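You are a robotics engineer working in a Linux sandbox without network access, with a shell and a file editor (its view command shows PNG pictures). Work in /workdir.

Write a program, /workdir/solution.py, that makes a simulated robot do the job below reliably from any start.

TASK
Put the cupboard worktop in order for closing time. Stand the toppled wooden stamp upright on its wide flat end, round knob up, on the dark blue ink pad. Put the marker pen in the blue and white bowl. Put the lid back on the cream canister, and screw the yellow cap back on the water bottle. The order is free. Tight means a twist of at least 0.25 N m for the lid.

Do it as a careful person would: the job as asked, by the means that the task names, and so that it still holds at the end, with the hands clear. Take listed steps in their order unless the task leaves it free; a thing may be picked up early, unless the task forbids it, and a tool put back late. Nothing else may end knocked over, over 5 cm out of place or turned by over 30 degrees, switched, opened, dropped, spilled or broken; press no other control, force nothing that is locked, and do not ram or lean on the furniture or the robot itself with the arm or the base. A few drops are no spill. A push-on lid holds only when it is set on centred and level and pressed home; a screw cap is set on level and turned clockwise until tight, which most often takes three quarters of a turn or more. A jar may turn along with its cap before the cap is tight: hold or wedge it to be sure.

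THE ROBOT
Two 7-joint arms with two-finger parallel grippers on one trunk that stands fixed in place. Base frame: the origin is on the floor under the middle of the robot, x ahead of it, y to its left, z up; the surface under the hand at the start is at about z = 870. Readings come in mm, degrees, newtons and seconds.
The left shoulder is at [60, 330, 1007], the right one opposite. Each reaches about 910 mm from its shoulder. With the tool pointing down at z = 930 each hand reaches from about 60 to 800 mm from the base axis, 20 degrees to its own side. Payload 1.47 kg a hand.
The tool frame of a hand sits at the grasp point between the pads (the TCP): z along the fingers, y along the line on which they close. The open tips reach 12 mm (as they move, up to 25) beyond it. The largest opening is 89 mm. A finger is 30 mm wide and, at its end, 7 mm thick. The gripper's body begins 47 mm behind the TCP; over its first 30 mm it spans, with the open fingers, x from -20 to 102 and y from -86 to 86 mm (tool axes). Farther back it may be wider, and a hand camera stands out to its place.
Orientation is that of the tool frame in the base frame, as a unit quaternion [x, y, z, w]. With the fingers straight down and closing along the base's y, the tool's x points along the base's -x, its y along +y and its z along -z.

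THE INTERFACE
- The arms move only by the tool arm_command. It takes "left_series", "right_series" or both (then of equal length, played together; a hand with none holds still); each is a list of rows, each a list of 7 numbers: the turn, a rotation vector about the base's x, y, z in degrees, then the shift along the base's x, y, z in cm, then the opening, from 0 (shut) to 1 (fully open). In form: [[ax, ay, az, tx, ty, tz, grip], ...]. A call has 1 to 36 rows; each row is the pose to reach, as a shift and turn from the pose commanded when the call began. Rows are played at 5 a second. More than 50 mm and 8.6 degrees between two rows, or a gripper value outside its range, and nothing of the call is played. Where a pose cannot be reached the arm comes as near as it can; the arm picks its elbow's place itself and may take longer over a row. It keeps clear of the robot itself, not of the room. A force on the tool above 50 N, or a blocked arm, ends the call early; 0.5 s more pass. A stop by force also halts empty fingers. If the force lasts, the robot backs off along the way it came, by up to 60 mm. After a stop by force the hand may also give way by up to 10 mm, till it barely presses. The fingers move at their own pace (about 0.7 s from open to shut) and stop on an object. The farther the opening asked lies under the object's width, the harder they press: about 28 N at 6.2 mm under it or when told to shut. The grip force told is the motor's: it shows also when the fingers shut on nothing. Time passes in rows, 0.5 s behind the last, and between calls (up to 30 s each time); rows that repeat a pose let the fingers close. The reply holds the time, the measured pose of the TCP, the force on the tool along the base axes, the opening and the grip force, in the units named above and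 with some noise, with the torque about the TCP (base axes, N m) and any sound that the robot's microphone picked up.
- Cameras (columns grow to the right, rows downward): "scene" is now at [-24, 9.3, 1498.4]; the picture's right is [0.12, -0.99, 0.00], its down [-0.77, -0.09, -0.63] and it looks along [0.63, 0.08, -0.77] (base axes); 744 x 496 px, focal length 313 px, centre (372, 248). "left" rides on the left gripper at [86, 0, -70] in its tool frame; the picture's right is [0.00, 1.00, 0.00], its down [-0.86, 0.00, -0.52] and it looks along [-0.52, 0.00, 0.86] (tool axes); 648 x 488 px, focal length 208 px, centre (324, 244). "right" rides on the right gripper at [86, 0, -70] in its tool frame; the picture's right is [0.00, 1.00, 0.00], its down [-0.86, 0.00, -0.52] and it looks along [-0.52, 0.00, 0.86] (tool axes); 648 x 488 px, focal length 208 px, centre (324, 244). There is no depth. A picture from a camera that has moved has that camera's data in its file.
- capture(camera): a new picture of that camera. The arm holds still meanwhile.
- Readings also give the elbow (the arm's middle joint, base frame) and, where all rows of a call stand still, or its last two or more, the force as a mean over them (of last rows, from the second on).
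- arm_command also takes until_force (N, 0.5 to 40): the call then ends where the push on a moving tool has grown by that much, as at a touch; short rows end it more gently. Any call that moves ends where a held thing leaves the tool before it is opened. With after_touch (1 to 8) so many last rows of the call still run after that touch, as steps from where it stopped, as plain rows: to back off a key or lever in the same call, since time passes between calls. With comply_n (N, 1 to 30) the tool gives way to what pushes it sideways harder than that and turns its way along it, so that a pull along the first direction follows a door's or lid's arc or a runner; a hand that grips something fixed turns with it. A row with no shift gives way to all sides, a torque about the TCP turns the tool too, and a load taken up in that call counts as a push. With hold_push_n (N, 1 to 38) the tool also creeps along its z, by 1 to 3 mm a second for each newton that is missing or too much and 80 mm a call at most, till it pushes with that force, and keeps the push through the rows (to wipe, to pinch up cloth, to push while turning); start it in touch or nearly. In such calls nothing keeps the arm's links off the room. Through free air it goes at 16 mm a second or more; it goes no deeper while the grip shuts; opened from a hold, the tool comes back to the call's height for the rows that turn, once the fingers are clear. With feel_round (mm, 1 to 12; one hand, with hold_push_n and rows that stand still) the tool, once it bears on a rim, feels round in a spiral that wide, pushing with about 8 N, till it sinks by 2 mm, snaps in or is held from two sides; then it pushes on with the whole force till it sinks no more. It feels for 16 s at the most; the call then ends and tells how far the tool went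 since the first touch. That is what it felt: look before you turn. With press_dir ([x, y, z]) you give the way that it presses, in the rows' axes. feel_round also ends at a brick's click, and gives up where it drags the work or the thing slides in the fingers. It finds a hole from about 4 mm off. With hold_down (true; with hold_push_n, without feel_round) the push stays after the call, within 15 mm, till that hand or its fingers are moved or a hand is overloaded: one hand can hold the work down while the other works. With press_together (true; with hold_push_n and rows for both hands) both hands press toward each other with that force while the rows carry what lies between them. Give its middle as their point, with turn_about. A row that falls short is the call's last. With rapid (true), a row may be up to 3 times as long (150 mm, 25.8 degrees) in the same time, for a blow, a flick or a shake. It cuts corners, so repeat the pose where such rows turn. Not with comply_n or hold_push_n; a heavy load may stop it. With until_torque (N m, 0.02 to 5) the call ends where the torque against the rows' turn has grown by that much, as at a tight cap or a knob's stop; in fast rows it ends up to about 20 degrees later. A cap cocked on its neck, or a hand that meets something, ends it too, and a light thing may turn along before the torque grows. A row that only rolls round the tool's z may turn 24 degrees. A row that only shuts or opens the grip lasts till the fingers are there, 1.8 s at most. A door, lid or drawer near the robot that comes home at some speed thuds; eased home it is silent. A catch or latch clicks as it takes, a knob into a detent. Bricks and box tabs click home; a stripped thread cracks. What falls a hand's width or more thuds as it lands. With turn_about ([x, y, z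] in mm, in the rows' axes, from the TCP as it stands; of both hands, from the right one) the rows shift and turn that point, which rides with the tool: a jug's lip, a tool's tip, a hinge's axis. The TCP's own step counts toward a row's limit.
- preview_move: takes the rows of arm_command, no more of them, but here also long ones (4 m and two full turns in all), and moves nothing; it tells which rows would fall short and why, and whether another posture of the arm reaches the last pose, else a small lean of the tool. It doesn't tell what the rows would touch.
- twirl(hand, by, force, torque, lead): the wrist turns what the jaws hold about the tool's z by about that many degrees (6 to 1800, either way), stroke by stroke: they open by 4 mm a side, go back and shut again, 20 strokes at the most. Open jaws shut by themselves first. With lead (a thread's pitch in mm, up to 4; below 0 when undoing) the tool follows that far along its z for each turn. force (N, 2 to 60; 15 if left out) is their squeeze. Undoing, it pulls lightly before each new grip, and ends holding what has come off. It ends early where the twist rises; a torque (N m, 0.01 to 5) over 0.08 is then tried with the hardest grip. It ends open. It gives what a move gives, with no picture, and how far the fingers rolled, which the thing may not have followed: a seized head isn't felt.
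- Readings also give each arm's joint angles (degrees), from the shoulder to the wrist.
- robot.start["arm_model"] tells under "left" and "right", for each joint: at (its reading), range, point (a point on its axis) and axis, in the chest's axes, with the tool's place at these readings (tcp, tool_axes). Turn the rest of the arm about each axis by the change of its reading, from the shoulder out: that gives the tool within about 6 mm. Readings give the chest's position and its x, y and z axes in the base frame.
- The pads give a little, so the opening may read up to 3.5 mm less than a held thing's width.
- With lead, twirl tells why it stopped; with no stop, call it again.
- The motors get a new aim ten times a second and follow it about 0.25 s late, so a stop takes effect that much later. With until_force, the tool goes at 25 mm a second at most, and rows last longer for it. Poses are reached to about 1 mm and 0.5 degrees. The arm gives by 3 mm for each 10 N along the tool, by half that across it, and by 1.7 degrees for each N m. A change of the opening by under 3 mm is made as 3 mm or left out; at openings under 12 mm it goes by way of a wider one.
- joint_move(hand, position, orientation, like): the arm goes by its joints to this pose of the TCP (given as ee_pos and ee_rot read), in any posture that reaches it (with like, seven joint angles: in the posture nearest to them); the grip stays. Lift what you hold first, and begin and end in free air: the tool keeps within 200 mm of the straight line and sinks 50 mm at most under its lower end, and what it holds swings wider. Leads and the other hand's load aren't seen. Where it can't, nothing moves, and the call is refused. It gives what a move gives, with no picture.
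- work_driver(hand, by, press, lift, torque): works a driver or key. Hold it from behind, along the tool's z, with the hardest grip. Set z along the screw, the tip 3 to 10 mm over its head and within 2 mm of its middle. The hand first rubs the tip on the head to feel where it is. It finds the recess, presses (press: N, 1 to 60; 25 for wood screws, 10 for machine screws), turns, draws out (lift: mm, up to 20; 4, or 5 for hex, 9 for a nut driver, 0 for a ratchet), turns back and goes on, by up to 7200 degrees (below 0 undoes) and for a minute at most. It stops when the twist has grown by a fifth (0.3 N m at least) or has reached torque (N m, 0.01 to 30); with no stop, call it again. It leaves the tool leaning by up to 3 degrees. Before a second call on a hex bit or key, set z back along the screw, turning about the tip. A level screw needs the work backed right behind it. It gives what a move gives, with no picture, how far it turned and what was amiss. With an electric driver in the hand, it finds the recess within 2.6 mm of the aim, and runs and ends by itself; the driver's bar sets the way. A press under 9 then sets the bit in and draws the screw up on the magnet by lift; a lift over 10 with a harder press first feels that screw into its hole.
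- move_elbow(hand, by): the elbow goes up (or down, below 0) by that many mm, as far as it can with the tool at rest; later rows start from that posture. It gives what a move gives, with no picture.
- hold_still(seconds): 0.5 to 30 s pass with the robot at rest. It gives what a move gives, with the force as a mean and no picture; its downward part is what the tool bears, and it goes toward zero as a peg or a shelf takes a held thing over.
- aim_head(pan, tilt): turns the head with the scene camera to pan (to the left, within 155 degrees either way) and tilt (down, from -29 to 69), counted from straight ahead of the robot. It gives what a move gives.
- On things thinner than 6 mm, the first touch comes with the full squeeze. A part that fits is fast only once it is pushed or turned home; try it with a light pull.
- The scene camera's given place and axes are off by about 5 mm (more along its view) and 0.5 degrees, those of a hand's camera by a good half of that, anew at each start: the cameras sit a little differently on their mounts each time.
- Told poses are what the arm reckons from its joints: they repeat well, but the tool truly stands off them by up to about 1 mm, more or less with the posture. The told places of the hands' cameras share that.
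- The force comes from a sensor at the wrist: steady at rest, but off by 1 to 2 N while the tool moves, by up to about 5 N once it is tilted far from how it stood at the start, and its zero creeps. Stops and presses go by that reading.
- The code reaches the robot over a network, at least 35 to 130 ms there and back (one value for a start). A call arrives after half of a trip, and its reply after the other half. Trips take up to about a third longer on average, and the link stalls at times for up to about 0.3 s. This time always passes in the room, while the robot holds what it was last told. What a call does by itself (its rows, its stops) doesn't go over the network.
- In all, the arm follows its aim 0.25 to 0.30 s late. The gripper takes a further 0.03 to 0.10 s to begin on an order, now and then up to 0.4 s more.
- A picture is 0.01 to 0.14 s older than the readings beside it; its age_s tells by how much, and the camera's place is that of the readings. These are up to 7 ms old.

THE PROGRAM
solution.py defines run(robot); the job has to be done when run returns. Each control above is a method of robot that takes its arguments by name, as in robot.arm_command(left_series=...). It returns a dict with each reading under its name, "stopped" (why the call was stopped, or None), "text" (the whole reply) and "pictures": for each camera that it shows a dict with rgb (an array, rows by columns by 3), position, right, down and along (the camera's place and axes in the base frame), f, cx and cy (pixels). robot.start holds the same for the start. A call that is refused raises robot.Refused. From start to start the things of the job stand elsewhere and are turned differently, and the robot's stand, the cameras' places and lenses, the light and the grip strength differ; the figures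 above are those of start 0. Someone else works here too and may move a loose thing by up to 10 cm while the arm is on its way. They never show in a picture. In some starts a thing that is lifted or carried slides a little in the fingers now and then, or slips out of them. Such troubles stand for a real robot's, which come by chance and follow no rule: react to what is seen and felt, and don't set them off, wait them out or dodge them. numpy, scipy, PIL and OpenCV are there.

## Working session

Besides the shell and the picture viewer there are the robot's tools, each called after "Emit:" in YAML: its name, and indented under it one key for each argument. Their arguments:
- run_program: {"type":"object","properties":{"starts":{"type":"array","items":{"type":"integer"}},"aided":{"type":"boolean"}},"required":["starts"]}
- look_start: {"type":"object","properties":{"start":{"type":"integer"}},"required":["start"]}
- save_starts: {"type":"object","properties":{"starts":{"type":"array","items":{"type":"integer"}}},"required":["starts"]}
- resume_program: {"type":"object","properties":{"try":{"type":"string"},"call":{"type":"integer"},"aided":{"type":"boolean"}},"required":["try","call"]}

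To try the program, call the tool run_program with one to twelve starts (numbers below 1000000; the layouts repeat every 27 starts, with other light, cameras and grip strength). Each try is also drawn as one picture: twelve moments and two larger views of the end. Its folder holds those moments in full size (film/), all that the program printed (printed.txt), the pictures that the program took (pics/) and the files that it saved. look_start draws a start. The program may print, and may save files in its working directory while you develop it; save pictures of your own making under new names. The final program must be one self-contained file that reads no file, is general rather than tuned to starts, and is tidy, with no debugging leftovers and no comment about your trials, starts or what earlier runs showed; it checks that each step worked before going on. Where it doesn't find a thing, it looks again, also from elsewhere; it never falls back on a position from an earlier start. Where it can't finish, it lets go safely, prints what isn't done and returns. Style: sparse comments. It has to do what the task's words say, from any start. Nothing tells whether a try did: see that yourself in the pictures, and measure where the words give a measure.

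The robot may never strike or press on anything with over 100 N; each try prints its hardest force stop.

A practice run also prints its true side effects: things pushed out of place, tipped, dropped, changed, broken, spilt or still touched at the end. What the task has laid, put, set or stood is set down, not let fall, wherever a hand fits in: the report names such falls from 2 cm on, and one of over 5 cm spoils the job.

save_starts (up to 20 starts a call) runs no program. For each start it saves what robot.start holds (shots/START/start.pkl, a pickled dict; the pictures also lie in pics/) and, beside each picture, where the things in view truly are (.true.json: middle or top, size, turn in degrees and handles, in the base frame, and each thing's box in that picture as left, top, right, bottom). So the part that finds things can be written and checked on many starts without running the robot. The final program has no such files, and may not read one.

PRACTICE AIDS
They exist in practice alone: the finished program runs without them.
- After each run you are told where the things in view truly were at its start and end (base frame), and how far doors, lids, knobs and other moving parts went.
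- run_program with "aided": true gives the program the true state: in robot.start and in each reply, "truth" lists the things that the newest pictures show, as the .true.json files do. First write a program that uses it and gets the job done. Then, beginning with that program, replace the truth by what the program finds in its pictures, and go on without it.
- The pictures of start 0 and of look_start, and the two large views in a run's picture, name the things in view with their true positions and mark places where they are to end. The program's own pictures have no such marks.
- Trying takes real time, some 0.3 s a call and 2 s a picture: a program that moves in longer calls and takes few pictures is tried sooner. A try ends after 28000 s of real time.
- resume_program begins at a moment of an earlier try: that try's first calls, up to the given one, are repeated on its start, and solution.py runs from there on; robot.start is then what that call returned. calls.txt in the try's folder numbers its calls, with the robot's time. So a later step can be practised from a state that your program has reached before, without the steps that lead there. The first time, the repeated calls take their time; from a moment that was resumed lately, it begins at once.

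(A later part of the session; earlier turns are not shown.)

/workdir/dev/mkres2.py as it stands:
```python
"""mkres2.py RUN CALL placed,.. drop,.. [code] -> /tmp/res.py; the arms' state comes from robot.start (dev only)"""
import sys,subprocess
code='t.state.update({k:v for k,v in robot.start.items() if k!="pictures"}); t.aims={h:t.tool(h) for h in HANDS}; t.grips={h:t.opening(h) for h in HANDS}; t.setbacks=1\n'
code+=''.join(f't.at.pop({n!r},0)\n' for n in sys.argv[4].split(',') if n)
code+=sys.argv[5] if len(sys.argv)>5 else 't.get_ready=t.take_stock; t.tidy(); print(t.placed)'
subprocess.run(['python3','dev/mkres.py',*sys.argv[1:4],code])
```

```bash
cd /workdir; cat dev/log.py | head -80; grep -n "LID_\|DISH" src/*.py | head -60
```

```text
# ---- development logging (not part of the final program)
import pickle as _pk, traceback as _tb, time as _tm
_real_run = run
_LOG = []
def _ev(kind, **kw): _LOG.append(dict(kind=kind, **kw))
def _plain(x):
    if isinstance(x, Pose): return ("pose", x.p.copy(), x.R.copy())
    if isinstance(x, Load): return ("load", x.name, _plain(x.grasp), x.width)
    if isinstance(x, dict): return {k: _plain(v) for k, v in x.items()}
    if isinstance(x, np.ndarray): return x.copy()
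    return x
def _wrap(cls, name):
    inner = getattr(cls, name)
    def outer(self, *a, **k):
        _ev("in", fn=name, args=[x for x in a if isinstance(x, (str, int, float))])
        try:
            return inner(self, *a, **k)
        except Trouble as t:
            _ev("trouble", fn=name, text=str(t)); raise
        finally:
            _ev("out", fn=name, args=[x for x in a if isinstance(x, (str, int, float))], at=_plain(self.at), loads=_plain(self.loads), mounts=_plain(self.mounts))
    setattr(cls, name, outer)
for _n in ("survey", "refresh", "locate", "measure_load", "get_ready", "close_on", "park", "approach", "take", "cap_bottle", "lid_canister", "put_pen_away", "stand_stamp", "recover", "choose_capping", "put_down", "take_stock", "screw_cap", "set_cap_on", "turn_cap_over", "cap_is_upturned", "turn_lid_over", "cap_is_over_neck", "confirm"):
    if hasattr(Tidier, _n): _wrap(Tidier, _n)
_call = Worker.call
def _logged(self, control, **a):
    r = _call(self, control, **a)
    rec = {k: v for k, v in r.items() if k != "pictures"}
    pics = {c: {**p, "rgb": cv2.imencode(".png", p["rgb"])[1]} for c, p in (r.get("pictures") or {}).items()}
    _ev("call", control=control, args={k: (v[-1], len(v)) if k.endswith("series") else v for k, v in a.items()}, reply=rec, pics=pics,
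        state={k: v for k, v in self.state.items() if k.startswith(("left", "right"))}, cpu=_tm.process_time(),
        at=_plain(self.at), loads=_plain(self.loads), mounts=_plain(self.mounts))
    return r
Worker.call = _logged
def run(robot):
    _ev("start", state={k: v for k, v in robot.start.items()})
    try:
        _real_run(robot)
    except Exception:
        print(_tb.format_exc()[-1500:])
    finally:
        _pk.dump(_LOG, open("log.pkl", "wb"))
src/20_things.py:13:LID_R, LID_H, LID_CROWN, LID_SEAT, SKIRT = 56.0, 44.0, 25.0, 122.0, 3.0
src/20_things.py:19:DISH = "upturned lid"
src/20_things.py:66:        0, [STANDING], [("post", LID_R, 0, LID_CROWN), ("post", 11, LID_CROWN, LID_H)]),
src/20_things.py:122:KINDS[DISH] = KINDS["lid"]._replace(
src/40_arm.py:49:    if name in ("lid", DISH):
src/48_tasks.py:76:    return taking_from_above(at, "lid", LID_CROWN + 3, 20.5, 46)
src/48_tasks.py:129:        frame = at[DISH] @ Pose(0 * EZ, spin(EZ * turn))
src/48_tasks.py:131:        corner = frame((heading(tip) @ (15, -13, 0), side * (LID_R - 3), 9.5))
src/48_tasks.py:134:    return taking([DISH], grasp, product(ROUND, (-1, 1), tips), 24, SKIRT)
src/48_tasks.py:229:    if name == DISH:
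src/48_tasks.py:261:    return laying_out(at, load._replace(source=Pose(EZ * (TOP + LID_R * np.sin(np.radians(lid.lean))), lid.R)), spots)
src/50_worker.py:231:            poses += search(name, views, area, TOP + LID_SEAT, others)
src/50_worker.py:265:        backs = {"bowl": BOWL_R, "spray": 40, "lid": LID_R, "bottle": BOTTLE_R, "canister": CANISTER_R}
src/50_worker.py:300:        if load.name == DISH:
src/50_worker.py:337:        self.at.pop(DISH, None)
src/50_worker.py:339:        if "lid" in missing and "lid" not in self.placed and not self.survey(views, [DISH]):
src/60_jobs.py:265:        reach = LID_H + tip_depth(0)
src/60_jobs.py:278:        hand = self.take(DISH, [partial(taking_skirt, tips=[64])], partial(leaning_lid, spots=self.spots))
src/60_jobs.py:285:        if self.lower(hand, self.bring(hand, lidding, "canister")[1]) > LID_SEAT + 8:
src/60_jobs.py:288:        if self.height(hand) > LID_SEAT + 8:
src/60_jobs.py:291:        self.at["lid"] = self.at["lid"].upright(TOP + LID_SEAT)
src/60_jobs.py:297:        if self.sounds.rfind("snap") <= self.sounds.rfind("pop") and height > LID_SEAT + 1.5:
src/60_jobs.py:360:        job = {"cap": self.cap_bottle, "lid": self.lid_canister, DISH: self.turn_lid_over,
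src/60_jobs.py:414:            thing = DISH if name == "lid" and DISH in self.at else name
```

```bash
cd /workdir; python3 dev/lv.py runs/048_start402 t 70 100 | head -60
```

```text
 70 t   0.0 capture scene  
 71 t 171.4 arm_com r [704.8, -247.9, 987.8] F[-0.1, -0.3, -0.4] op45.6   
 72 t   0.0 capture right  
      located lid [ 706.4 -250.6  892. ] err [ 0.4 -0.6  0. ]
   > close_on right lid 20.5
 73 t 172.5 arm_com r [706.7, -250.5, 987.8] F[-0.1, -0.2, -0.1] op46.0   
 74 t 176.7 arm_com r [706.6, -250.3, 923.1] F[0.4, 0.0, -0.1] op46.0 until_force=4  
 75 t 178.0 arm_com r [706.5, -250.3, 923.1] F[0.0, -0.1, -0.1] op20.9   
 76 t 179.6 arm_com r [706.5, -250.5, 958.2] F[-0.1, -0.1, -0.8] op20.9   
 77 t   0.0 capture right  
      load [-0.2 -0.  53.2] [-155.6   89.7   -0.4] lid [ 706.4 -250.6  927. ] err [-0.6 -0.6 -0. ] lean 0.2 0
   > approach right canister
 78 t 182.3 arm_com r [637.5, -259.5, 1100.6] F[-0.2, 0.0, -0.6] op20.9   
 79 t 184.9 arm_com r [392.7, -262.0, 1100.4] F[0.5, -0.3, -1.1] op20.9   
 80 t   0.0 capture right  
 81 t   0.0 capture scene  
 82 t   0.0 capture right  
      load [ 0.3  0.9 53.4] [155.4 -89.5   0.9] lid [ 392.4 -262.9 1069. ] err [ 0.4 -0.9  1. ] lean 1.1 1
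      located canister [ 423.1 -313.3  937.5] err [ 0.1 -0.3  0.5]
 83 t 189.1 arm_com r [422.5, -312.9, 1070.2] F[-0.1, 0.1, -0.8] op20.9 until_force=5  
 84 t 192.8 arm_com r [422.8, -313.3, 1044.8] F[-0.1, -0.5, -1.4] op20.9 until_force=4 stopped in row 16 (right hand): the force on the tool changed by as much as was asked; the {'heard': 'snap'}
 85 t 194.0 arm_com r [422.9, -313.5, 1046.1] F[0.2, -0.2, -0.4] op40.3   
 86 t 195.7 arm_com r [422.8, -313.3, 1102.1] F[0.1, -0.2, -0.2] op40.3   
 87 t   0.0 capture right  
      located lid [ 423.  -313.9 1014. ] err [ 0.  -0.9  2. ]
 88 t 197.2 arm_com r [422.8, -313.3, 1102.1] F[0.1, -0.1, -0.3] op0.0   
 89 t 198.6 arm_com r [422.8, -313.2, 1075.2] F[-0.1, -0.2, 0.0] op0.0   
 90 t 201.6 arm_com r [423.0, -313.5, 1058.7] F[-0.3, 0.0, 0.4] op0.0 until_force=4 stopped in row 12 (right hand): the force on the tool changed by as much as was asked; the 
 91 t 204.5 arm_com r [423.9, -313.8, 1058.4] F[-5.8, -1.1, 22.4] op0.0 hold_push_n=22  
 92 t 206.5 arm_com r [422.9, -313.5, 1087.1] F[0.1, 0.0, -0.1] op0.0   
 93 t 207.7 arm_com r [422.3, -314.3, 1100.1] F[-0.1, -0.1, -0.3] op0.0   
   > park left
   > park right
 94 t 209.6 arm_com r [421.7, -314.2, 1269.4] F[0.1, -0.1, -0.2] op0.0   
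 95 t 211.3 arm_com r [419.3, -419.9, 1270.3] F[0.3, 0.3, 0.0] op88.9   
 96 t   0.0 capture scene  
 97 t   0.0 capture left  
 98 t   0.0 capture right  
   > put_pen_away
   > take pen
   > approach right pen
 99 t 227.9 [cpu 13] arm_com r [380.3, -179.7, 1270.7] F[0.2, -0.1, -0.1] op36.5   
100 t   0.0 capture right  
```

```bash
cd /workdir; python3 dev/mkres2.py runs/048_start402 84 cap lid >/dev/null && dev/build.sh dev/log.py /tmp/res.py; sed -n 300,354p src/50_worker.py; sed -n 100,140p src/48_tasks.py; sed -n 215,261p src/48_tasks.py
```

```text
1937 solution.py
        if load.name == DISH:
            return  # It shows only edge on, and is set down by touch.
        pads = backed(tool, 10 - tip_depth(load.width))
        across, along, turn = {"cap": (0.5, 1.5, 0.0), "lid": (1.0, 0.7, 1.0)}.get(load.name, (1.0, 0.7, 0.5))
        for give, least in ((1, 0.4), (4, 0.25)):
            slack = (across * give, 1, along * give, 2 * turn, 3 * turn * give, 2 * turn)
            poses, quality = fit({load.name: tool @ load.grasp}, [view], slack, pads, reaches=(3 * give, 4, 3, 1.5))
            if quality[load.name] > least:
                self.loads[hand] = load._replace(grasp=tool.inverse() @ poses[load.name])
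                return
        raise Trouble(f"the {load.name} does not sit in the fingers as it should")

    def look_down(self, spots):
        """Pictures from over each spot and over its mirror image."""
        views = []
        for hand in HANDS:
            for x, y in spots:
                if self.go(hand, looking_down((x, y * SIDE[hand]))):
                    views.append(self.look(hand))
            self.park(hand)
        return views

    def overview(self):
        for hand in HANDS:
            self.park(hand)
        return [self.look(camera) for camera in self.mounts]

    def take_stock(self, first=False):
        """Looks over the whole worktop, and again from other places while something is missing."""
        views = self.overview()
        if first:
            self.survey(views)
        views += self.look_down([(450, 150)])
        if first:
            self.survey(views)
            marks = {n: self.at[n] for n in ("canister", "lid", "pad", "cap", "bottle") if n in self.at}
            fit(marks, views, cameras=["scene"], reaches=(14, 8, 4, 3))
        self.at.pop(DISH, None)
        missing = self.survey(views)
        if "lid" in missing and "lid" not in self.placed and not self.survey(views, [DISH]):
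            self.at.pop("lid", None)
            missing.remove("lid")
        for spots in ([(545, 170), (330, 110)], [(545, 360), (340, 330)]):
            if set(missing) - {"roll"}:
                views = self.look_down(spots)
                missing = self.survey(views, missing) if views else missing
        if self.spots is None and self.at:
            # The worktop's edges are not known, but what lies between two things on it is on it too.
            pairs = combinations_with_replacement([at_height(pose.p, TOP) for pose in self.at.values()], 2)
            self.spots = np.mean(list(pairs), 1)

    def get_ready(self):
        self.survey([self.view(*item) for item in self.robot.start["pictures"].items()])
        self.call("aim_head", pan=0, tilt=48)
        self.take_stock(first=True)
        view = seat.shifted(EZ * 42 - aside * heading(bearing(R[:, 0])))
        return [view, seat.shifted(EZ * 12), seat.shifted(-EZ * 16)]
    return carrying(load, [(0, yaw) for yaw in ROUND], route, 15, (HOMES[load.name],))


def capping(at, load):
    return topping(at, load, BOTTLE_H, 25, np.eye(3))


def lidding(at, load):
    return topping(at, load, CANISTER_H, 60, spin(np.degrees(np.cross(load.grasp.R[:, 2], -EZ))))


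def taking(touch, grasp, keys, opening, width):
    """Comes at a thing along the fingers; `grasp` gives the pose and the cost for each key."""
    def route(key):
        pose = grasp(*key)[0]
        return [backed(pose, 68), pose]
    options = [(grasp(*key)[1], key) for key in keys]
    return Task([option for option in options if np.isfinite(option[0])], route, opening, width, touch)


def shallowness(bite):
    return np.inf if bite < 3 else 0.6 * max(10 - bite, 0) ** 2


def taking_skirt(at, tips):
    """A hold on the upturned lid's skirt, with the fingers tipped so that one pad dips a corner into the lid."""
    def grasp(turn, side, tip):
        frame = at[DISH] @ Pose(0 * EZ, spin(EZ * turn))
        R = frame.R @ spin(EY * -tip)
        corner = frame((heading(tip) @ (15, -13, 0), side * (LID_R - 3), 9.5))
        pose = Pose(corner - R @ (15, 0, tip_depth(SKIRT)), R)
        return pose, (180 - pose.lean) / 4
    return taking([DISH], grasp, product(ROUND, (-1, 1), tips), 24, SKIRT)


def taking_pen(at):
    def grasp(along, pitch, roll, flip):
        pen = at["pen"]
        R = pen.R @ spin(EX * roll) @ spin(EY * pitch) @ pointing_down(flip)
    middle = at[name](point)

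    def grasp(yaw, tilt, roll, depth, flip):
        R = spin(EZ * (bearing(at[name].R[:, 2]) + yaw)) @ spin(EX * roll) @ spin(EY * tilt) @ pointing_down(flip)
        pose, bite = pinch(middle, R, (width + 15, width), middle[2] - depth)
        return pose, abs(tilt) / 5 + abs(roll) + abs(point[0]) + shallowness(bite + 1)
    keys = product(yaws, range(-45, 46, 15), (0, -10, 10), depths, (0, 180))
    return taking([name, "foot"] if name == "stamp" and point[2] < 18 else [name], grasp, keys, width + 15, width)


def any_holds(name, pose):
    """All the holds that may get a thing out of a corner."""
    if name == "pen":
        return [taking_pen]
    if name == DISH:
        return [partial(taking_skirt, tips=(0, 20, 40))]
    yaws = ROUND[:12] if pose.lean < 30 else range(-45, 46, 15)
    holds = [{"cap": (EZ * 8, [6], 2 * CAP_R, yaws), "lid": (EZ * 38, [10], 20.5, yaws),
              "stamp": (KNOB - EZ * 2, [13, 6], 31, yaws)}[name]]
    if name == "stamp" and abs(pose.R[2, 1]) > 0.9:
        holds += [((0, 0, 10), [12, 3], 62, [0]), *(((x, 0, 9), [12, 3], 18, [90]) for x in (-25, 25))]
    return [partial(seizing, name=name, point=p, depths=d, width=w, yaws=y) for p, d, w, y in holds]


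def laying_out(at, load, spots):
    """Sets a thing down the way it lay, at the clearest of some spots; the stamp with its knob toward the robot."""
    lay, middle = load.source, cover(load.name)[:, :3].mean(0)

    def route(key):
        spot, yaw = key
        R = spin(EZ * yaw) @ lay.R
        release = Pose(at_height(spots[spot] - R @ middle, lay.p[2]), R) @ load.grasp.inverse()
        return [release.shifted(EZ * 55), release.shifted(EZ * 10), backed(release, 60)]

    def awkward(yaw):
        return abs(wrap(bearing(lay.R[:, 2]) + yaw - 180)) / 4 if lay.lean > 30 else 0
    room = Room({name: pose for name, pose in at.items() if name != load.name})
    clear = room.gap(spots[:, None] + [EZ * 5, EZ * 60], 0).min(1)
    costs = np.maximum(130 - clear, 0) / 2 + [apart(spot, (450, 0)) / 15 + apart(spot, lay.p) / 30 for spot in spots]
    keys = product(np.argsort(costs)[:12], ROUND[::2])
    return carrying(load, [(costs[spot] + awkward(yaw), (spot, yaw)) for spot, yaw in keys], route, 17)


def leaning_lid(at, load, spots):
    """Sets the lid's rim down with the fingers nearly level, so that it leans toward lying knob up."""
    lid = Pose(0 * EZ, spin(EY * 70) @ DOWN) @ load.grasp
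    return laying_out(at, load._replace(source=Pose(EZ * (TOP + LID_R * np.sin(np.radians(lid.lean))), lid.R)), spots)
```

Emit:
resume_program:
  try: "047_start402"
  call: 90
  aided: true

```text
start 402: the program ran to its end; ended at 696 s after 260 calls; force stops 0; side effects: none; picture: runs/051_start402/film.png
truly, at the start (base frame, mm): rubber stamp middle [419.0, 265.0, 886.0], turned 100.0 degrees; ink pad middle [408.0, 80.0, 876.0], turned -145.0 degrees; water bottle middle [615.0, 44.0, 976.0], turned 62.0 degrees; canister middle [423.0, -313.0, 937.0], turned -108.0 degrees; marker pen middle [403.0, -174.0, 879.0], turned -167.0 degrees; cereal bowl middle [798.0, -32.0, 904.0], turned 84.0 degrees
truly, at the end (base frame, mm): rubber stamp middle [408.0, 81.0, 922.0], turned 45.0 degrees; ink pad middle [408.0, 80.0, 876.0], turned -145.0 degrees; water bottle middle [614.0, 45.0, 976.0], turned 62.0 degrees; canister middle [424.0, -313.0, 937.0], turned -108.0 degrees; marker pen middle [802.0, -11.0, 918.0], turned -105.0 degrees; cereal bowl middle [798.0, -32.0, 904.0], turned 83.0 degrees; lid middle [424.0, -313.0, 1014.0], turned 79.0 degrees; roll of bin bags middle [544.0, 280.0, 896.0], turned 90.0 degrees; microfibre cloth middle [499.0, 571.0, 873.0], its own corners [[673.0, 410.0, 873.0], [658.0, 734.0, 873.0], [335.0, 725.0, 874.0], [350.0, 402.0, 873.0]], 100% lying open
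truly, parts that move: spray bottle trigger turns from 0 (shut) to 20 (open) degrees: -0 at the start, -0 to -0 on the way, -0 at the end; right store cupboard door turns from 0 (shut) to 108 (open) degrees: 0 at the start, 0 to 0 on the way, 0 at the end
The lid lies upside down and is turned over first.
Trouble: the right hand was stopped: stopped in row 2 (right hand): the held thing left the tool; the commanded pose is now the measured one.
Trouble: the stamp slipped out of the fingers.
Trouble: the pad is not where it was.
Trouble: the pad is not where it was.
{'stamp', 'lid', 'cap', 'pen'}
```

```bash
cd /workdir; python3 dev/lv.py runs/051_start402 t 0 260 | grep -v "capture\|> park" | cut -c1-170 | head -230
```

```text
   > take_stock
  1 t 204.4 arm_com l [419.4, 420.8, 1270.3] F[-0.1, 0.2, 0.1] op88.5   
  2 t 205.3 arm_com l [419.5, 420.7, 1270.4] F[-0.1, 0.2, 0.1] op88.5   
  3 t 206.6 arm_com r [410.3, -417.1, 1270.5] F[0.1, 0.0, -0.2] op88.9   
  4 t 207.6 arm_com r [420.5, -419.4, 1269.4] F[0.2, 0.1, -0.3] op88.9   
  8 t 210.4 arm_com l [416.9, 133.5, 1270.7] F[0.0, -0.1, -0.2] op88.5   
  9 t 211.6 arm_com l [434.9, 124.5, 1224.6] F[-0.1, 0.0, 0.0] op88.5   
 11 t 212.9 arm_com l [416.4, 134.7, 1270.4] F[-0.3, 0.1, 0.4] op88.5   
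 12 t 215.1 arm_com l [419.3, 420.9, 1270.2] F[-0.2, 0.3, 0.3] op88.5   
 13 t 219.6 arm_com r [435.5, -175.8, 1269.1] F[0.2, -0.2, -0.2] op88.9   
 14 t 220.8 arm_com r [434.8, -176.6, 1224.6] F[0.2, 0.0, -0.1] op88.9   
 16 t 222.1 arm_com r [435.2, -176.6, 1269.8] F[-0.2, -0.1, -0.2] op88.9   
 17 t 226.3 arm_com r [420.2, -420.0, 1270.0] F[0.4, -0.1, -0.3] op88.9   
   > turn_lid_over
   > take upturned lid
   > approach right upturned lid
 18 t 236.6 [cpu 8] arm_com r [640.2, -297.2, 1269.0] F[0.3, -0.2, -0.6] op23.6   
 21 t 240.6 arm_com r [739.5, -290.7, 963.8] F[0.2, 0.1, -0.3] op23.6   
      located upturned lid [ 712.7 -208.4  890.4]
   > close_on right upturned lid 3.0
 23 t 241.9 arm_com r [743.2, -286.0, 964.2] F[0.5, 0.2, -0.3] op23.6   
 24 t 246.2 arm_com r [744.0, -219.5, 946.6] F[0.3, -0.1, -0.4] op23.6 until_force=4  
 25 t 247.8 arm_com r [744.0, -219.6, 946.3] F[0.4, 0.2, -0.4] op3.0   
 26 t 249.4 arm_com r [744.1, -219.2, 981.4] F[0.6, 0.1, -1.0] op3.0   
      load [ 8.  53.2 15.4] [41.6 54.3 66.6] upturned lid [ 712.9 -208.   925.5] lean 148.9 
   > put_down right
 28 t 255.1 arm_com r [568.9, -154.7, 981.4] F[0.4, -0.2, -1.1] op3.0   
 31 t 256.5 arm_com r [568.8, -154.3, 962.3] F[0.3, -0.3, -1.1] op3.0   
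 32 t 259.3 arm_com r [568.4, -154.5, 918.0] F[0.3, -0.1, -0.7] op3.0 until_force=5  
 33 t 261.7 arm_com r [569.3, -154.2, 906.3] F[0.2, 0.1, 0.1] op2.7 until_force=4 stopped in row 9 (right hand): the force on the tool changed by as much as was asked; th
 34 t 262.9 arm_com r [569.2, -154.4, 905.8] F[0.2, 0.1, -0.8] op20.1   
 35 t 264.9 arm_com r [597.0, -203.1, 925.8] F[0.4, -0.3, -0.7] op20.1   
   > take_stock
 36 t 267.3 arm_com r [528.2, -219.1, 1214.2] F[0.2, -0.3, -0.3] op20.1   
 37 t 271.3 joint_m r [419.7, -420.3, 1270.3] F[-0.2, 0.2, -0.3] op20.1   
 38 t 272.7 arm_com r [419.7, -419.9, 1270.3] F[0.3, 0.2, -0.3] op88.9   
 42 t 275.6 arm_com l [417.1, 133.3, 1270.8] F[-0.4, 0.2, -0.2] op88.5   
 43 t 276.8 arm_com l [435.0, 124.4, 1224.4] F[-0.1, -0.1, 0.0] op88.5   
 45 t 278.1 arm_com l [416.6, 134.3, 1269.7] F[-0.3, -0.1, 0.3] op88.5   
 46 t 280.3 arm_com l [420.0, 421.1, 1269.7] F[-0.3, 0.3, 0.2] op88.5   
 47 t 284.8 arm_com r [434.4, -175.9, 1270.2] F[0.0, -0.5, -0.1] op88.9   
 48 t 286.0 arm_com r [434.8, -176.8, 1224.7] F[-0.1, -0.3, -0.1] op88.9   
 50 t 287.4 arm_com r [434.4, -176.4, 1269.9] F[0.0, -0.3, -0.1] op88.9   
 51 t 291.5 arm_com r [420.3, -420.1, 1270.4] F[0.2, -0.2, -0.4] op88.9   
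   > lid_canister
   > take lid
   > approach right lid
 55 t 300.0 arm_com r [439.9, -196.1, 1270.2] F[0.4, -0.2, 0.0] op45.6   
 58 t 304.0 arm_com r [628.8, -129.9, 987.6] F[0.1, -0.3, -0.4] op45.6   
      located lid [ 630.3 -130.5  892. ] err [ 0.3 -0.5  0. ]
   > close_on right lid 20.5
 60 t 305.1 arm_com r [630.0, -131.2, 988.3] F[0.2, -0.4, -0.2] op45.6   
 61 t 309.3 arm_com r [630.2, -130.1, 922.8] F[0.0, -0.3, -0.2] op45.6 until_force=4  
 62 t 311.1 arm_com r [630.0, -130.1, 922.8] F[-0.1, -0.2, 0.1] op20.5   
 63 t 312.6 arm_com r [629.7, -129.4, 958.2] F[0.2, -0.3, -0.9] op20.5   
      load [ 0.2  0.1 53. ] [-166.1   69.    -0.5] lid [ 629.9 -129.6  927.2] err [-0.1 -0.6  0.2] lean 0.4 0
   > approach right canister
 65 t 315.4 arm_com r [601.4, -139.5, 1100.1] F[0.2, 0.0, -0.8] op20.5   
 66 t 318.2 arm_com r [379.4, -270.7, 1100.3] F[0.2, -0.2, -0.8] op20.5   
      load [ 0.5  0.2 53. ] [166.1 -69.    0.1] lid [ 379.7 -271.3 1069.3] err [-0.3 -0.3  0.3] lean 0.4 0
      located canister [ 423.2 -312.9  937.5] err [0.2 0.1 0.5]
 70 t 322.2 arm_com r [422.8, -312.7, 1070.3] F[0.2, 0.1, -0.7] op20.5 until_force=5  
 71 t 326.0 arm_com r [423.0, -312.8, 1045.2] F[0.0, -0.3, 0.5] op20.5 until_force=4 stopped in row 16 (right hand): the force on the tool changed by as much as was asked
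 72 t 327.4 arm_com r [423.0, -312.8, 1045.2] F[0.4, -0.2, -0.2] op39.9   {'heard': 'snap'}
 73 t 329.1 arm_com r [422.5, -312.9, 1099.9] F[0.2, -0.2, -0.1] op39.9   
      located lid [ 422.8 -312.9 1014. ] err [-0.2  0.1  0. ]
 75 t 330.6 arm_com r [422.5, -312.8, 1099.9] F[0.3, -0.3, -0.4] op0.0   
 76 t 332.0 arm_com r [422.7, -313.1, 1074.0] F[0.2, -0.2, -0.4] op0.0   
 77 t 334.6 arm_com r [422.7, -313.1, 1060.4] F[-0.1, -0.2, 0.2] op0.0 until_force=4 stopped in row 10 (right hand): the force on the tool changed by as much as was asked
 78 t 337.6 arm_com r [423.3, -313.2, 1060.2] F[-5.3, -0.8, 22.2] op0.0 hold_push_n=22  
 79 t 339.6 arm_com r [422.3, -312.6, 1087.0] F[0.3, -0.3, -0.5] op0.0   
 80 t 340.8 arm_com r [422.3, -313.1, 1100.1] F[0.0, -0.1, -0.4] op0.0   
 81 t 342.6 arm_com r [421.7, -313.2, 1270.2] F[0.5, -0.4, -0.4] op0.0   
 82 t 344.4 arm_com r [420.6, -420.1, 1270.1] F[0.2, 0.0, -0.5] op88.9   
   > put_pen_away
   > take pen
   > approach right pen
 86 t 362.7 [cpu 15] arm_com r [402.5, -174.8, 1270.1] F[0.6, -0.3, -0.2] op35.7   
 89 t 366.3 arm_com r [402.1, -174.6, 965.3] F[0.3, -0.3, -0.1] op35.7   
      located pen [ 403.5 -175.5  879. ] err [ 0.5 -1.5  0. ]
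   > close_on right pen 17
 91 t 367.5 arm_com r [403.7, -174.7, 965.2] F[0.4, -0.3, -0.3] op35.7   
 92 t 371.9 arm_com r [403.7, -175.3, 896.8] F[0.2, -0.1, -0.3] op35.7 until_force=4  
 93 t 373.3 arm_com r [403.7, -175.4, 896.8] F[-0.1, -0.3, -0.3] op16.3   
 94 t 374.8 arm_com r [403.6, -175.0, 932.1] F[0.2, -0.2, -0.4] op16.3   
      load [ 0.2 -0.2 17.9] [  -0.3 -179.8   -0.3] pen [ 403.7 -174.8  914.2] err [ 0.7 -0.8  0.2] lean 0.1 1
   > approach right bowl
 96 t 377.1 arm_com r [403.0, -174.2, 1005.9] F[0.3, -0.2, -0.6] op16.3   
 97 t 381.0 arm_com r [794.7, -26.7, 1005.5] F[0.2, 0.0, -0.3] op16.3   
      load [ 0.4 -0.2 18.1] [  -0.3 -179.4   -0.3] pen [802.1 -22.4 989.6] err [ 1.1 -0.4  1.6] lean 27.9 28
      located bowl [799.2 -34.7 904. ] err [ 1.2 -2.7  0. ]
101 t 382.4 arm_com r [794.3, -29.2, 1006.2] F[0.3, 0.2, -0.6] op16.3   
102 t 387.4 arm_com r [794.3, -29.1, 943.7] F[0.4, 0.0, -0.1] op16.3 until_force=3  
   > confirm right bowl 14
      located bowl [798.7 -34.2 904. ] err [ 0.7 -2.2  0. ]
104 t 388.7 arm_com r [794.3, -29.0, 943.9] F[0.0, -0.1, 0.0] op33.4   
105 t 390.6 arm_com r [775.9, -39.2, 999.1] F[0.3, 0.0, -0.3] op33.4   
107 t 393.4 arm_com r [618.4, -102.8, 1269.7] F[0.0, 0.1, -0.5] op33.4   
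108 t 398.1 arm_com r [419.9, -419.6, 1270.4] F[0.0, 0.0, -0.3] op88.9   
   > stand_stamp
   > take stamp
   > approach right stamp
112 t 417.3 [cpu 15] joint_m r [359.0, 201.5, 1214.9] F[0.3, 0.0, -0.4] op88.9   
113 t 418.3 arm_com r [359.2, 201.3, 1214.8] F[0.2, -0.1, -0.2] op76.8   
118 t 423.6 arm_com r [393.6, 261.5, 962.3] F[0.0, -0.1, -0.1] op76.8   
      located stamp [419.7 264.6 886. ] err [ 0.7 -0.4  0. ]
   > close_on right stamp 62
120 t 424.7 arm_com r [395.1, 259.6, 961.6] F[0.0, 0.0, -0.1] op76.8   
121 t 429.1 arm_com r [431.6, 267.1, 905.0] F[0.1, 0.0, 0.0] op76.8 until_force=4  
122 t 430.5 arm_com r [431.8, 267.1, 905.1] F[0.1, -0.1, -0.2] op61.9   
123 t 432.1 arm_com r [431.5, 267.4, 940.1] F[0.0, 0.0, -0.7] op61.9   
      load [-11.1  -0.   30.8] [-92.6  92.3 -50.4] stamp [418.8 265.  920.1] err [-0.2 -1.   1.1] lean 90.4 91
   > approach right pad
125 t 433.9 arm_com r [431.8, 267.0, 949.7] F[0.4, 0.2, -0.3] op40.7  stopped in row 2 (right hand): the held thing left the tool; the commanded pose is now the 
      TROUBLE approach the right hand was stopped: stopped in row 2 (right hand): the held thing left the tool; the commanded pose is now the measured one
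      TROUBLE stand_stamp the right hand was stopped: stopped in row 2 (right hand): the held thing left the tool; the commanded pose is now the measured one
   > recover
126 t 436.3 arm_com r [431.5, 266.9, 989.6] F[0.2, -0.3, -0.1] op0.0 until_force=12  
      TROUBLE recover the stamp slipped out of the fingers
   > recover
127 t 438.4 arm_com r [389.5, 198.8, 1215.0] F[0.2, -0.2, -0.3] op0.0   
128 t 442.9 joint_m r [419.9, -420.1, 1269.8] F[0.1, 0.0, -0.2] op0.0   
129 t 444.3 arm_com r [420.0, -420.2, 1269.8] F[0.0, -0.1, -0.3] op88.9   
   > take_stock
133 t 447.0 arm_com l [419.8, 146.8, 1270.3] F[-0.4, -0.2, 0.3] op88.5   
134 t 448.4 arm_com l [464.2, 124.5, 1225.2] F[-0.5, -0.1, 0.2] op88.5   
136 t 449.8 arm_com l [419.4, 147.3, 1270.5] F[-0.6, -0.4, 0.3] op88.5   
137 t 452.0 arm_com l [419.5, 420.7, 1269.8] F[-0.3, -0.1, 0.0] op88.5   
138 t 454.6 arm_com r [420.1, -146.2, 1269.3] F[0.0, -0.1, -0.1] op88.9   
139 t 456.0 arm_com r [464.7, -123.7, 1225.1] F[0.2, -0.3, -0.1] op88.9   
141 t 457.3 arm_com r [419.9, -146.8, 1270.1] F[0.0, -0.2, -0.1] op88.9   
142 t 459.5 arm_com r [420.0, -420.8, 1270.1] F[0.1, 0.1, -0.3] op88.9   
   > stand_stamp
   > take stamp
   > approach right stamp
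143 t 480.0 [cpu 17] arm_com r [349.0, 161.3, 1269.8] F[0.1, -0.2, 0.0] op47.5   
146 t 483.9 arm_com r [415.2, 273.4, 960.2] F[0.1, -0.1, -0.4] op47.5   
      located stamp [477.8 281.1 886. ] err [ 0.8 -0.9  0. ]
   > close_on right stamp 31
148 t 485.0 arm_com r [416.3, 271.2, 960.3] F[0.1, 0.1, -0.3] op47.5   
149 t 489.2 arm_com r [454.2, 278.9, 904.9] F[0.3, -0.1, -0.1] op47.5 until_force=4  
150 t 490.6 arm_com r [454.2, 278.8, 905.0] F[0.3, 0.0, 0.1] op31.2   
151 t 492.1 arm_com r [454.0, 279.3, 940.1] F[0.0, 0.0, -0.7] op31.2   
      load [41.6  0.3 51.1] [-101.   -87.7   54. ] stamp [478.2 281.6 921.2] err [ 1.2 -0.4  0.2] lean 90.2 89
   > approach right pad
153 t 494.2 arm_com r [453.3, 279.6, 1009.7] F[0.1, -0.1, -0.4] op31.2   
154 t 497.4 arm_com r [420.6, 67.1, 986.3] F[0.4, -0.7, -0.8] op31.2   
      load [42.   0.3 51.6] [-101.3  -87.9   53.7] stamp [406.5  80.1 961.6] err [ 2.5 -1.9 -1.4] lean 0.5 5
      TROUBLE locate the pad is not where it was
      located pad [406.5  80.5 876.5] err [-1.5  0.5  0.5]
      TROUBLE approach the pad is not where it was
      TROUBLE stand_stamp the pad is not where it was
   > recover
158 t 500.2 arm_com r [420.1, 67.4, 1025.9] F[0.2, -0.3, -0.9] op31.2 until_force=12  
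   > put_down right
159 t 504.1 arm_com r [472.2, -66.7, 1025.2] F[0.3, 0.1, -1.0] op30.8   
162 t 505.8 arm_com r [472.0, -67.0, 959.3] F[0.3, 0.2, -0.7] op30.8   
163 t 508.6 arm_com r [472.4, -66.4, 914.2] F[0.2, 0.1, -0.4] op30.8 until_force=5  
164 t 509.5 arm_com r [472.4, -67.3, 915.0] F[0.2, -0.2, -0.6] op30.8   
165 t 511.8 arm_com r [472.2, -66.8, 904.4] F[0.3, -0.4, 0.9] op30.8 until_force=4 stopped in row 8 (right hand): the force on the tool changed by as much as was asked; t
166 t 513.0 arm_com r [472.2, -66.7, 904.4] F[0.3, -0.1, -0.2] op48.3   
167 t 514.9 arm_com r [438.2, -74.2, 953.3] F[0.3, 0.1, -0.3] op48.3   
   > take_stock
168 t 517.4 arm_com r [438.1, -74.3, 1270.2] F[0.1, 0.1, -0.4] op48.3   
169 t 521.0 arm_com r [419.6, -420.4, 1269.5] F[0.2, -0.3, -0.2] op88.5   
173 t 523.8 arm_com l [413.7, 139.4, 1270.2] F[-0.1, 0.1, 0.3] op88.5   
174 t 525.2 arm_com l [449.4, 120.2, 1224.5] F[-0.2, -0.1, 0.1] op88.5   
176 t 526.6 arm_com l [413.1, 139.6, 1270.7] F[-0.5, -0.3, 0.3] op88.5   
177 t 528.7 arm_com l [419.3, 421.0, 1269.3] F[-0.1, 0.0, 0.0] op88.5   
178 t 531.6 arm_com r [450.0, -120.0, 1275.0] F[0.0, -0.3, -0.3] op88.5   
180 t 534.1 arm_com r [419.8, -421.3, 1275.2] F[0.2, -0.4, -0.4] op88.5   
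181 t 535.1 arm_com r [420.2, -420.4, 1269.5] F[0.3, -0.2, 0.0] op88.5   
   > stand_stamp
   > take stamp
   > approach right stamp
182 t 553.4 [cpu 15] arm_com r [456.5, -61.2, 1269.1] F[-0.1, 0.1, -0.1] op77.5   
185 t 557.4 arm_com r [456.6, -62.1, 950.6] F[0.3, 0.1, -0.2] op77.5   
      located stamp [496.4 -66.1 886. ] err [ 0.4 -0.1  0. ]
   > close_on right stamp 62
187 t 558.5 arm_com r [457.9, -63.1, 951.2] F[-0.1, 0.0, -0.2] op77.5   
188 t 562.9 arm_com r [507.5, -67.8, 905.0] F[0.1, -0.1, -0.2] op77.5 until_force=4  
189 t 564.6 arm_com r [507.4, -67.8, 905.0] F[0.3, -0.2, -0.1] op61.9   
190 t 566.2 arm_com r [507.4, -68.4, 940.2] F[0.0, 0.2, -1.0] op61.9   
      load [ 6.  -0.1 33.5] [-101.8 -101.6   40.7] stamp [497.  -67.3 921.3] err [ 1.  -1.3  0.3] lean 90.5 89
   > approach right pad
192 t 568.2 arm_com r [507.2, -68.6, 951.4] F[0.0, 0.1, -0.5] op61.9   
193 t 571.6 arm_com r [417.5, 65.2, 951.5] F[0.1, 0.1, -0.5] op61.9   
      load [ 6.5 -0.1 33.8] [-101.7 -101.6   41. ] stamp [406.9  80.6 961.6] err [ 0.9 -0.4 -0.4] lean 0.3 2
      TROUBLE locate the pad is not where it was
      located pad [406.5  80.9 876.5] err [-1.5  0.9  0.5]
      TROUBLE approach the pad is not where it was
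      TROUBLE stand_stamp the pad is not where it was
   > recover
197 t 574.5 arm_com r [417.0, 65.4, 991.4] F[0.1, -0.3, -0.9] op61.9 until_force=12  
   > put_down right
198 t 578.5 arm_com r [507.0, -64.2, 991.3] F[-0.1, -0.2, -0.6] op61.9   
201 t 579.9 arm_com r [507.8, -64.7, 959.8] F[0.0, -0.3, -0.3] op61.9   
202 t 582.6 arm_com r [507.4, -64.8, 914.2] F[-0.1, -0.3, -0.5] op61.9 until_force=5  
203 t 584.4 arm_com r [507.7, -64.4, 907.4] F[0.0, -0.3, -0.4] op61.9 until_force=4 stopped in row 6 (right hand): the force on the tool changed by as much as was asked; 
204 t 585.6 arm_com r [507.8, -64.4, 907.5] F[-0.1, -0.3, 0.0] op78.7   
205 t 587.8 arm_com r [471.8, -39.0, 949.8] F[-0.1, -0.3, 0.0] op78.7   
   > take_stock
206 t 590.4 arm_com r [471.2, -39.5, 1270.4] F[0.1, -0.3, -0.3] op78.7   
207 t 593.3 arm_com r [419.7, -420.3, 1270.3] F[-0.1, -0.1, -0.1] op88.9   
211 t 598.2 arm_com l [434.2, 175.8, 1269.7] F[-0.5, -0.2, -0.1] op88.5   
212 t 599.4 arm_com l [433.7, 176.4, 1224.2] F[-0.3, -0.1, 0.2] op88.5   
214 t 600.8 arm_com l [433.6, 177.2, 1269.9] F[-0.6, -0.3, 0.1] op88.5   
215 t 605.8 arm_com l [419.0, 420.3, 1270.3] F[-0.6, 0.0, 0.3] op88.5   
216 t 608.5 arm_com r [417.2, -133.8, 1270.6] F[0.0, -0.4, -0.2] op88.9   
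217 t 609.7 arm_com r [434.2, -124.0, 1225.4] F[0.2, -0.4, -0.3] op88.9   
219 t 612.6 joint_m r [419.7, -420.4, 1270.1] F[0.0, 0.0, -0.2] op88.9   
220 t 613.4 arm_com r [419.8, -420.1, 1270.1] F[0.0, 0.1, -0.2] op88.9   
   > stand_stamp
   > take stamp
   > approach right stamp
221 t 636.5 [cpu 19] joint_m r [490.6, -51.8, 1215.1] F[-0.4, -0.4, 0.0] op88.9   
222 t 637.5 arm_com r [490.8, -51.8, 1215.4] F[-0.3, -0.4, 0.1] op76.8   
225 t 640.7 arm_com r [490.6, -52.2, 973.9] F[-0.1, -0.2, -0.1] op76.8   
      located stamp [498.1 -57.  886. ] err [ 0.1 -0.   0. ]
   > close_on right stamp 62
227 t 641.8 arm_com r [491.6, -52.2, 973.8] F[-0.3, -0.4, 0.0] op76.8   
228 t 646.2 arm_com r [509.9, -65.8, 909.9] F[-0.1, -0.2, 0.0] op76.8 until_force=4  
229 t 648.0 arm_com r [510.7, -65.7, 910.1] F[-0.1, -0.4, -0.1] op61.9   
230 t 649.5 arm_com r [510.4, -65.9, 945.0] F[-0.1, -0.1, -0.5] op61.9   
      load [-13.7   0.1  30.9] [-84.4  83.9 -58.1] stamp [497.9 -56.9 921. ] err [-1.1  0.1  1. ] lean 89.6 89
   > approach right pad
232 t 653.2 arm_com r [425.3, 62.2, 947.0] F[-0.1, -0.6, -0.8] op61.9   
      load [-13.8  -0.2  30.8] [-84.4  84.1 -58.1] stamp [408.2  78.9 962.2] err [ 1.2 -1.1  2.2] lean 0.3 0
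      located pad [408.1  79.4 876.5] err [ 0.1 -0.6  0.5]
236 t 654.6 arm_com r [425.2, 63.1, 946.6] F[0.2, -0.7, -0.9] op61.9   
```

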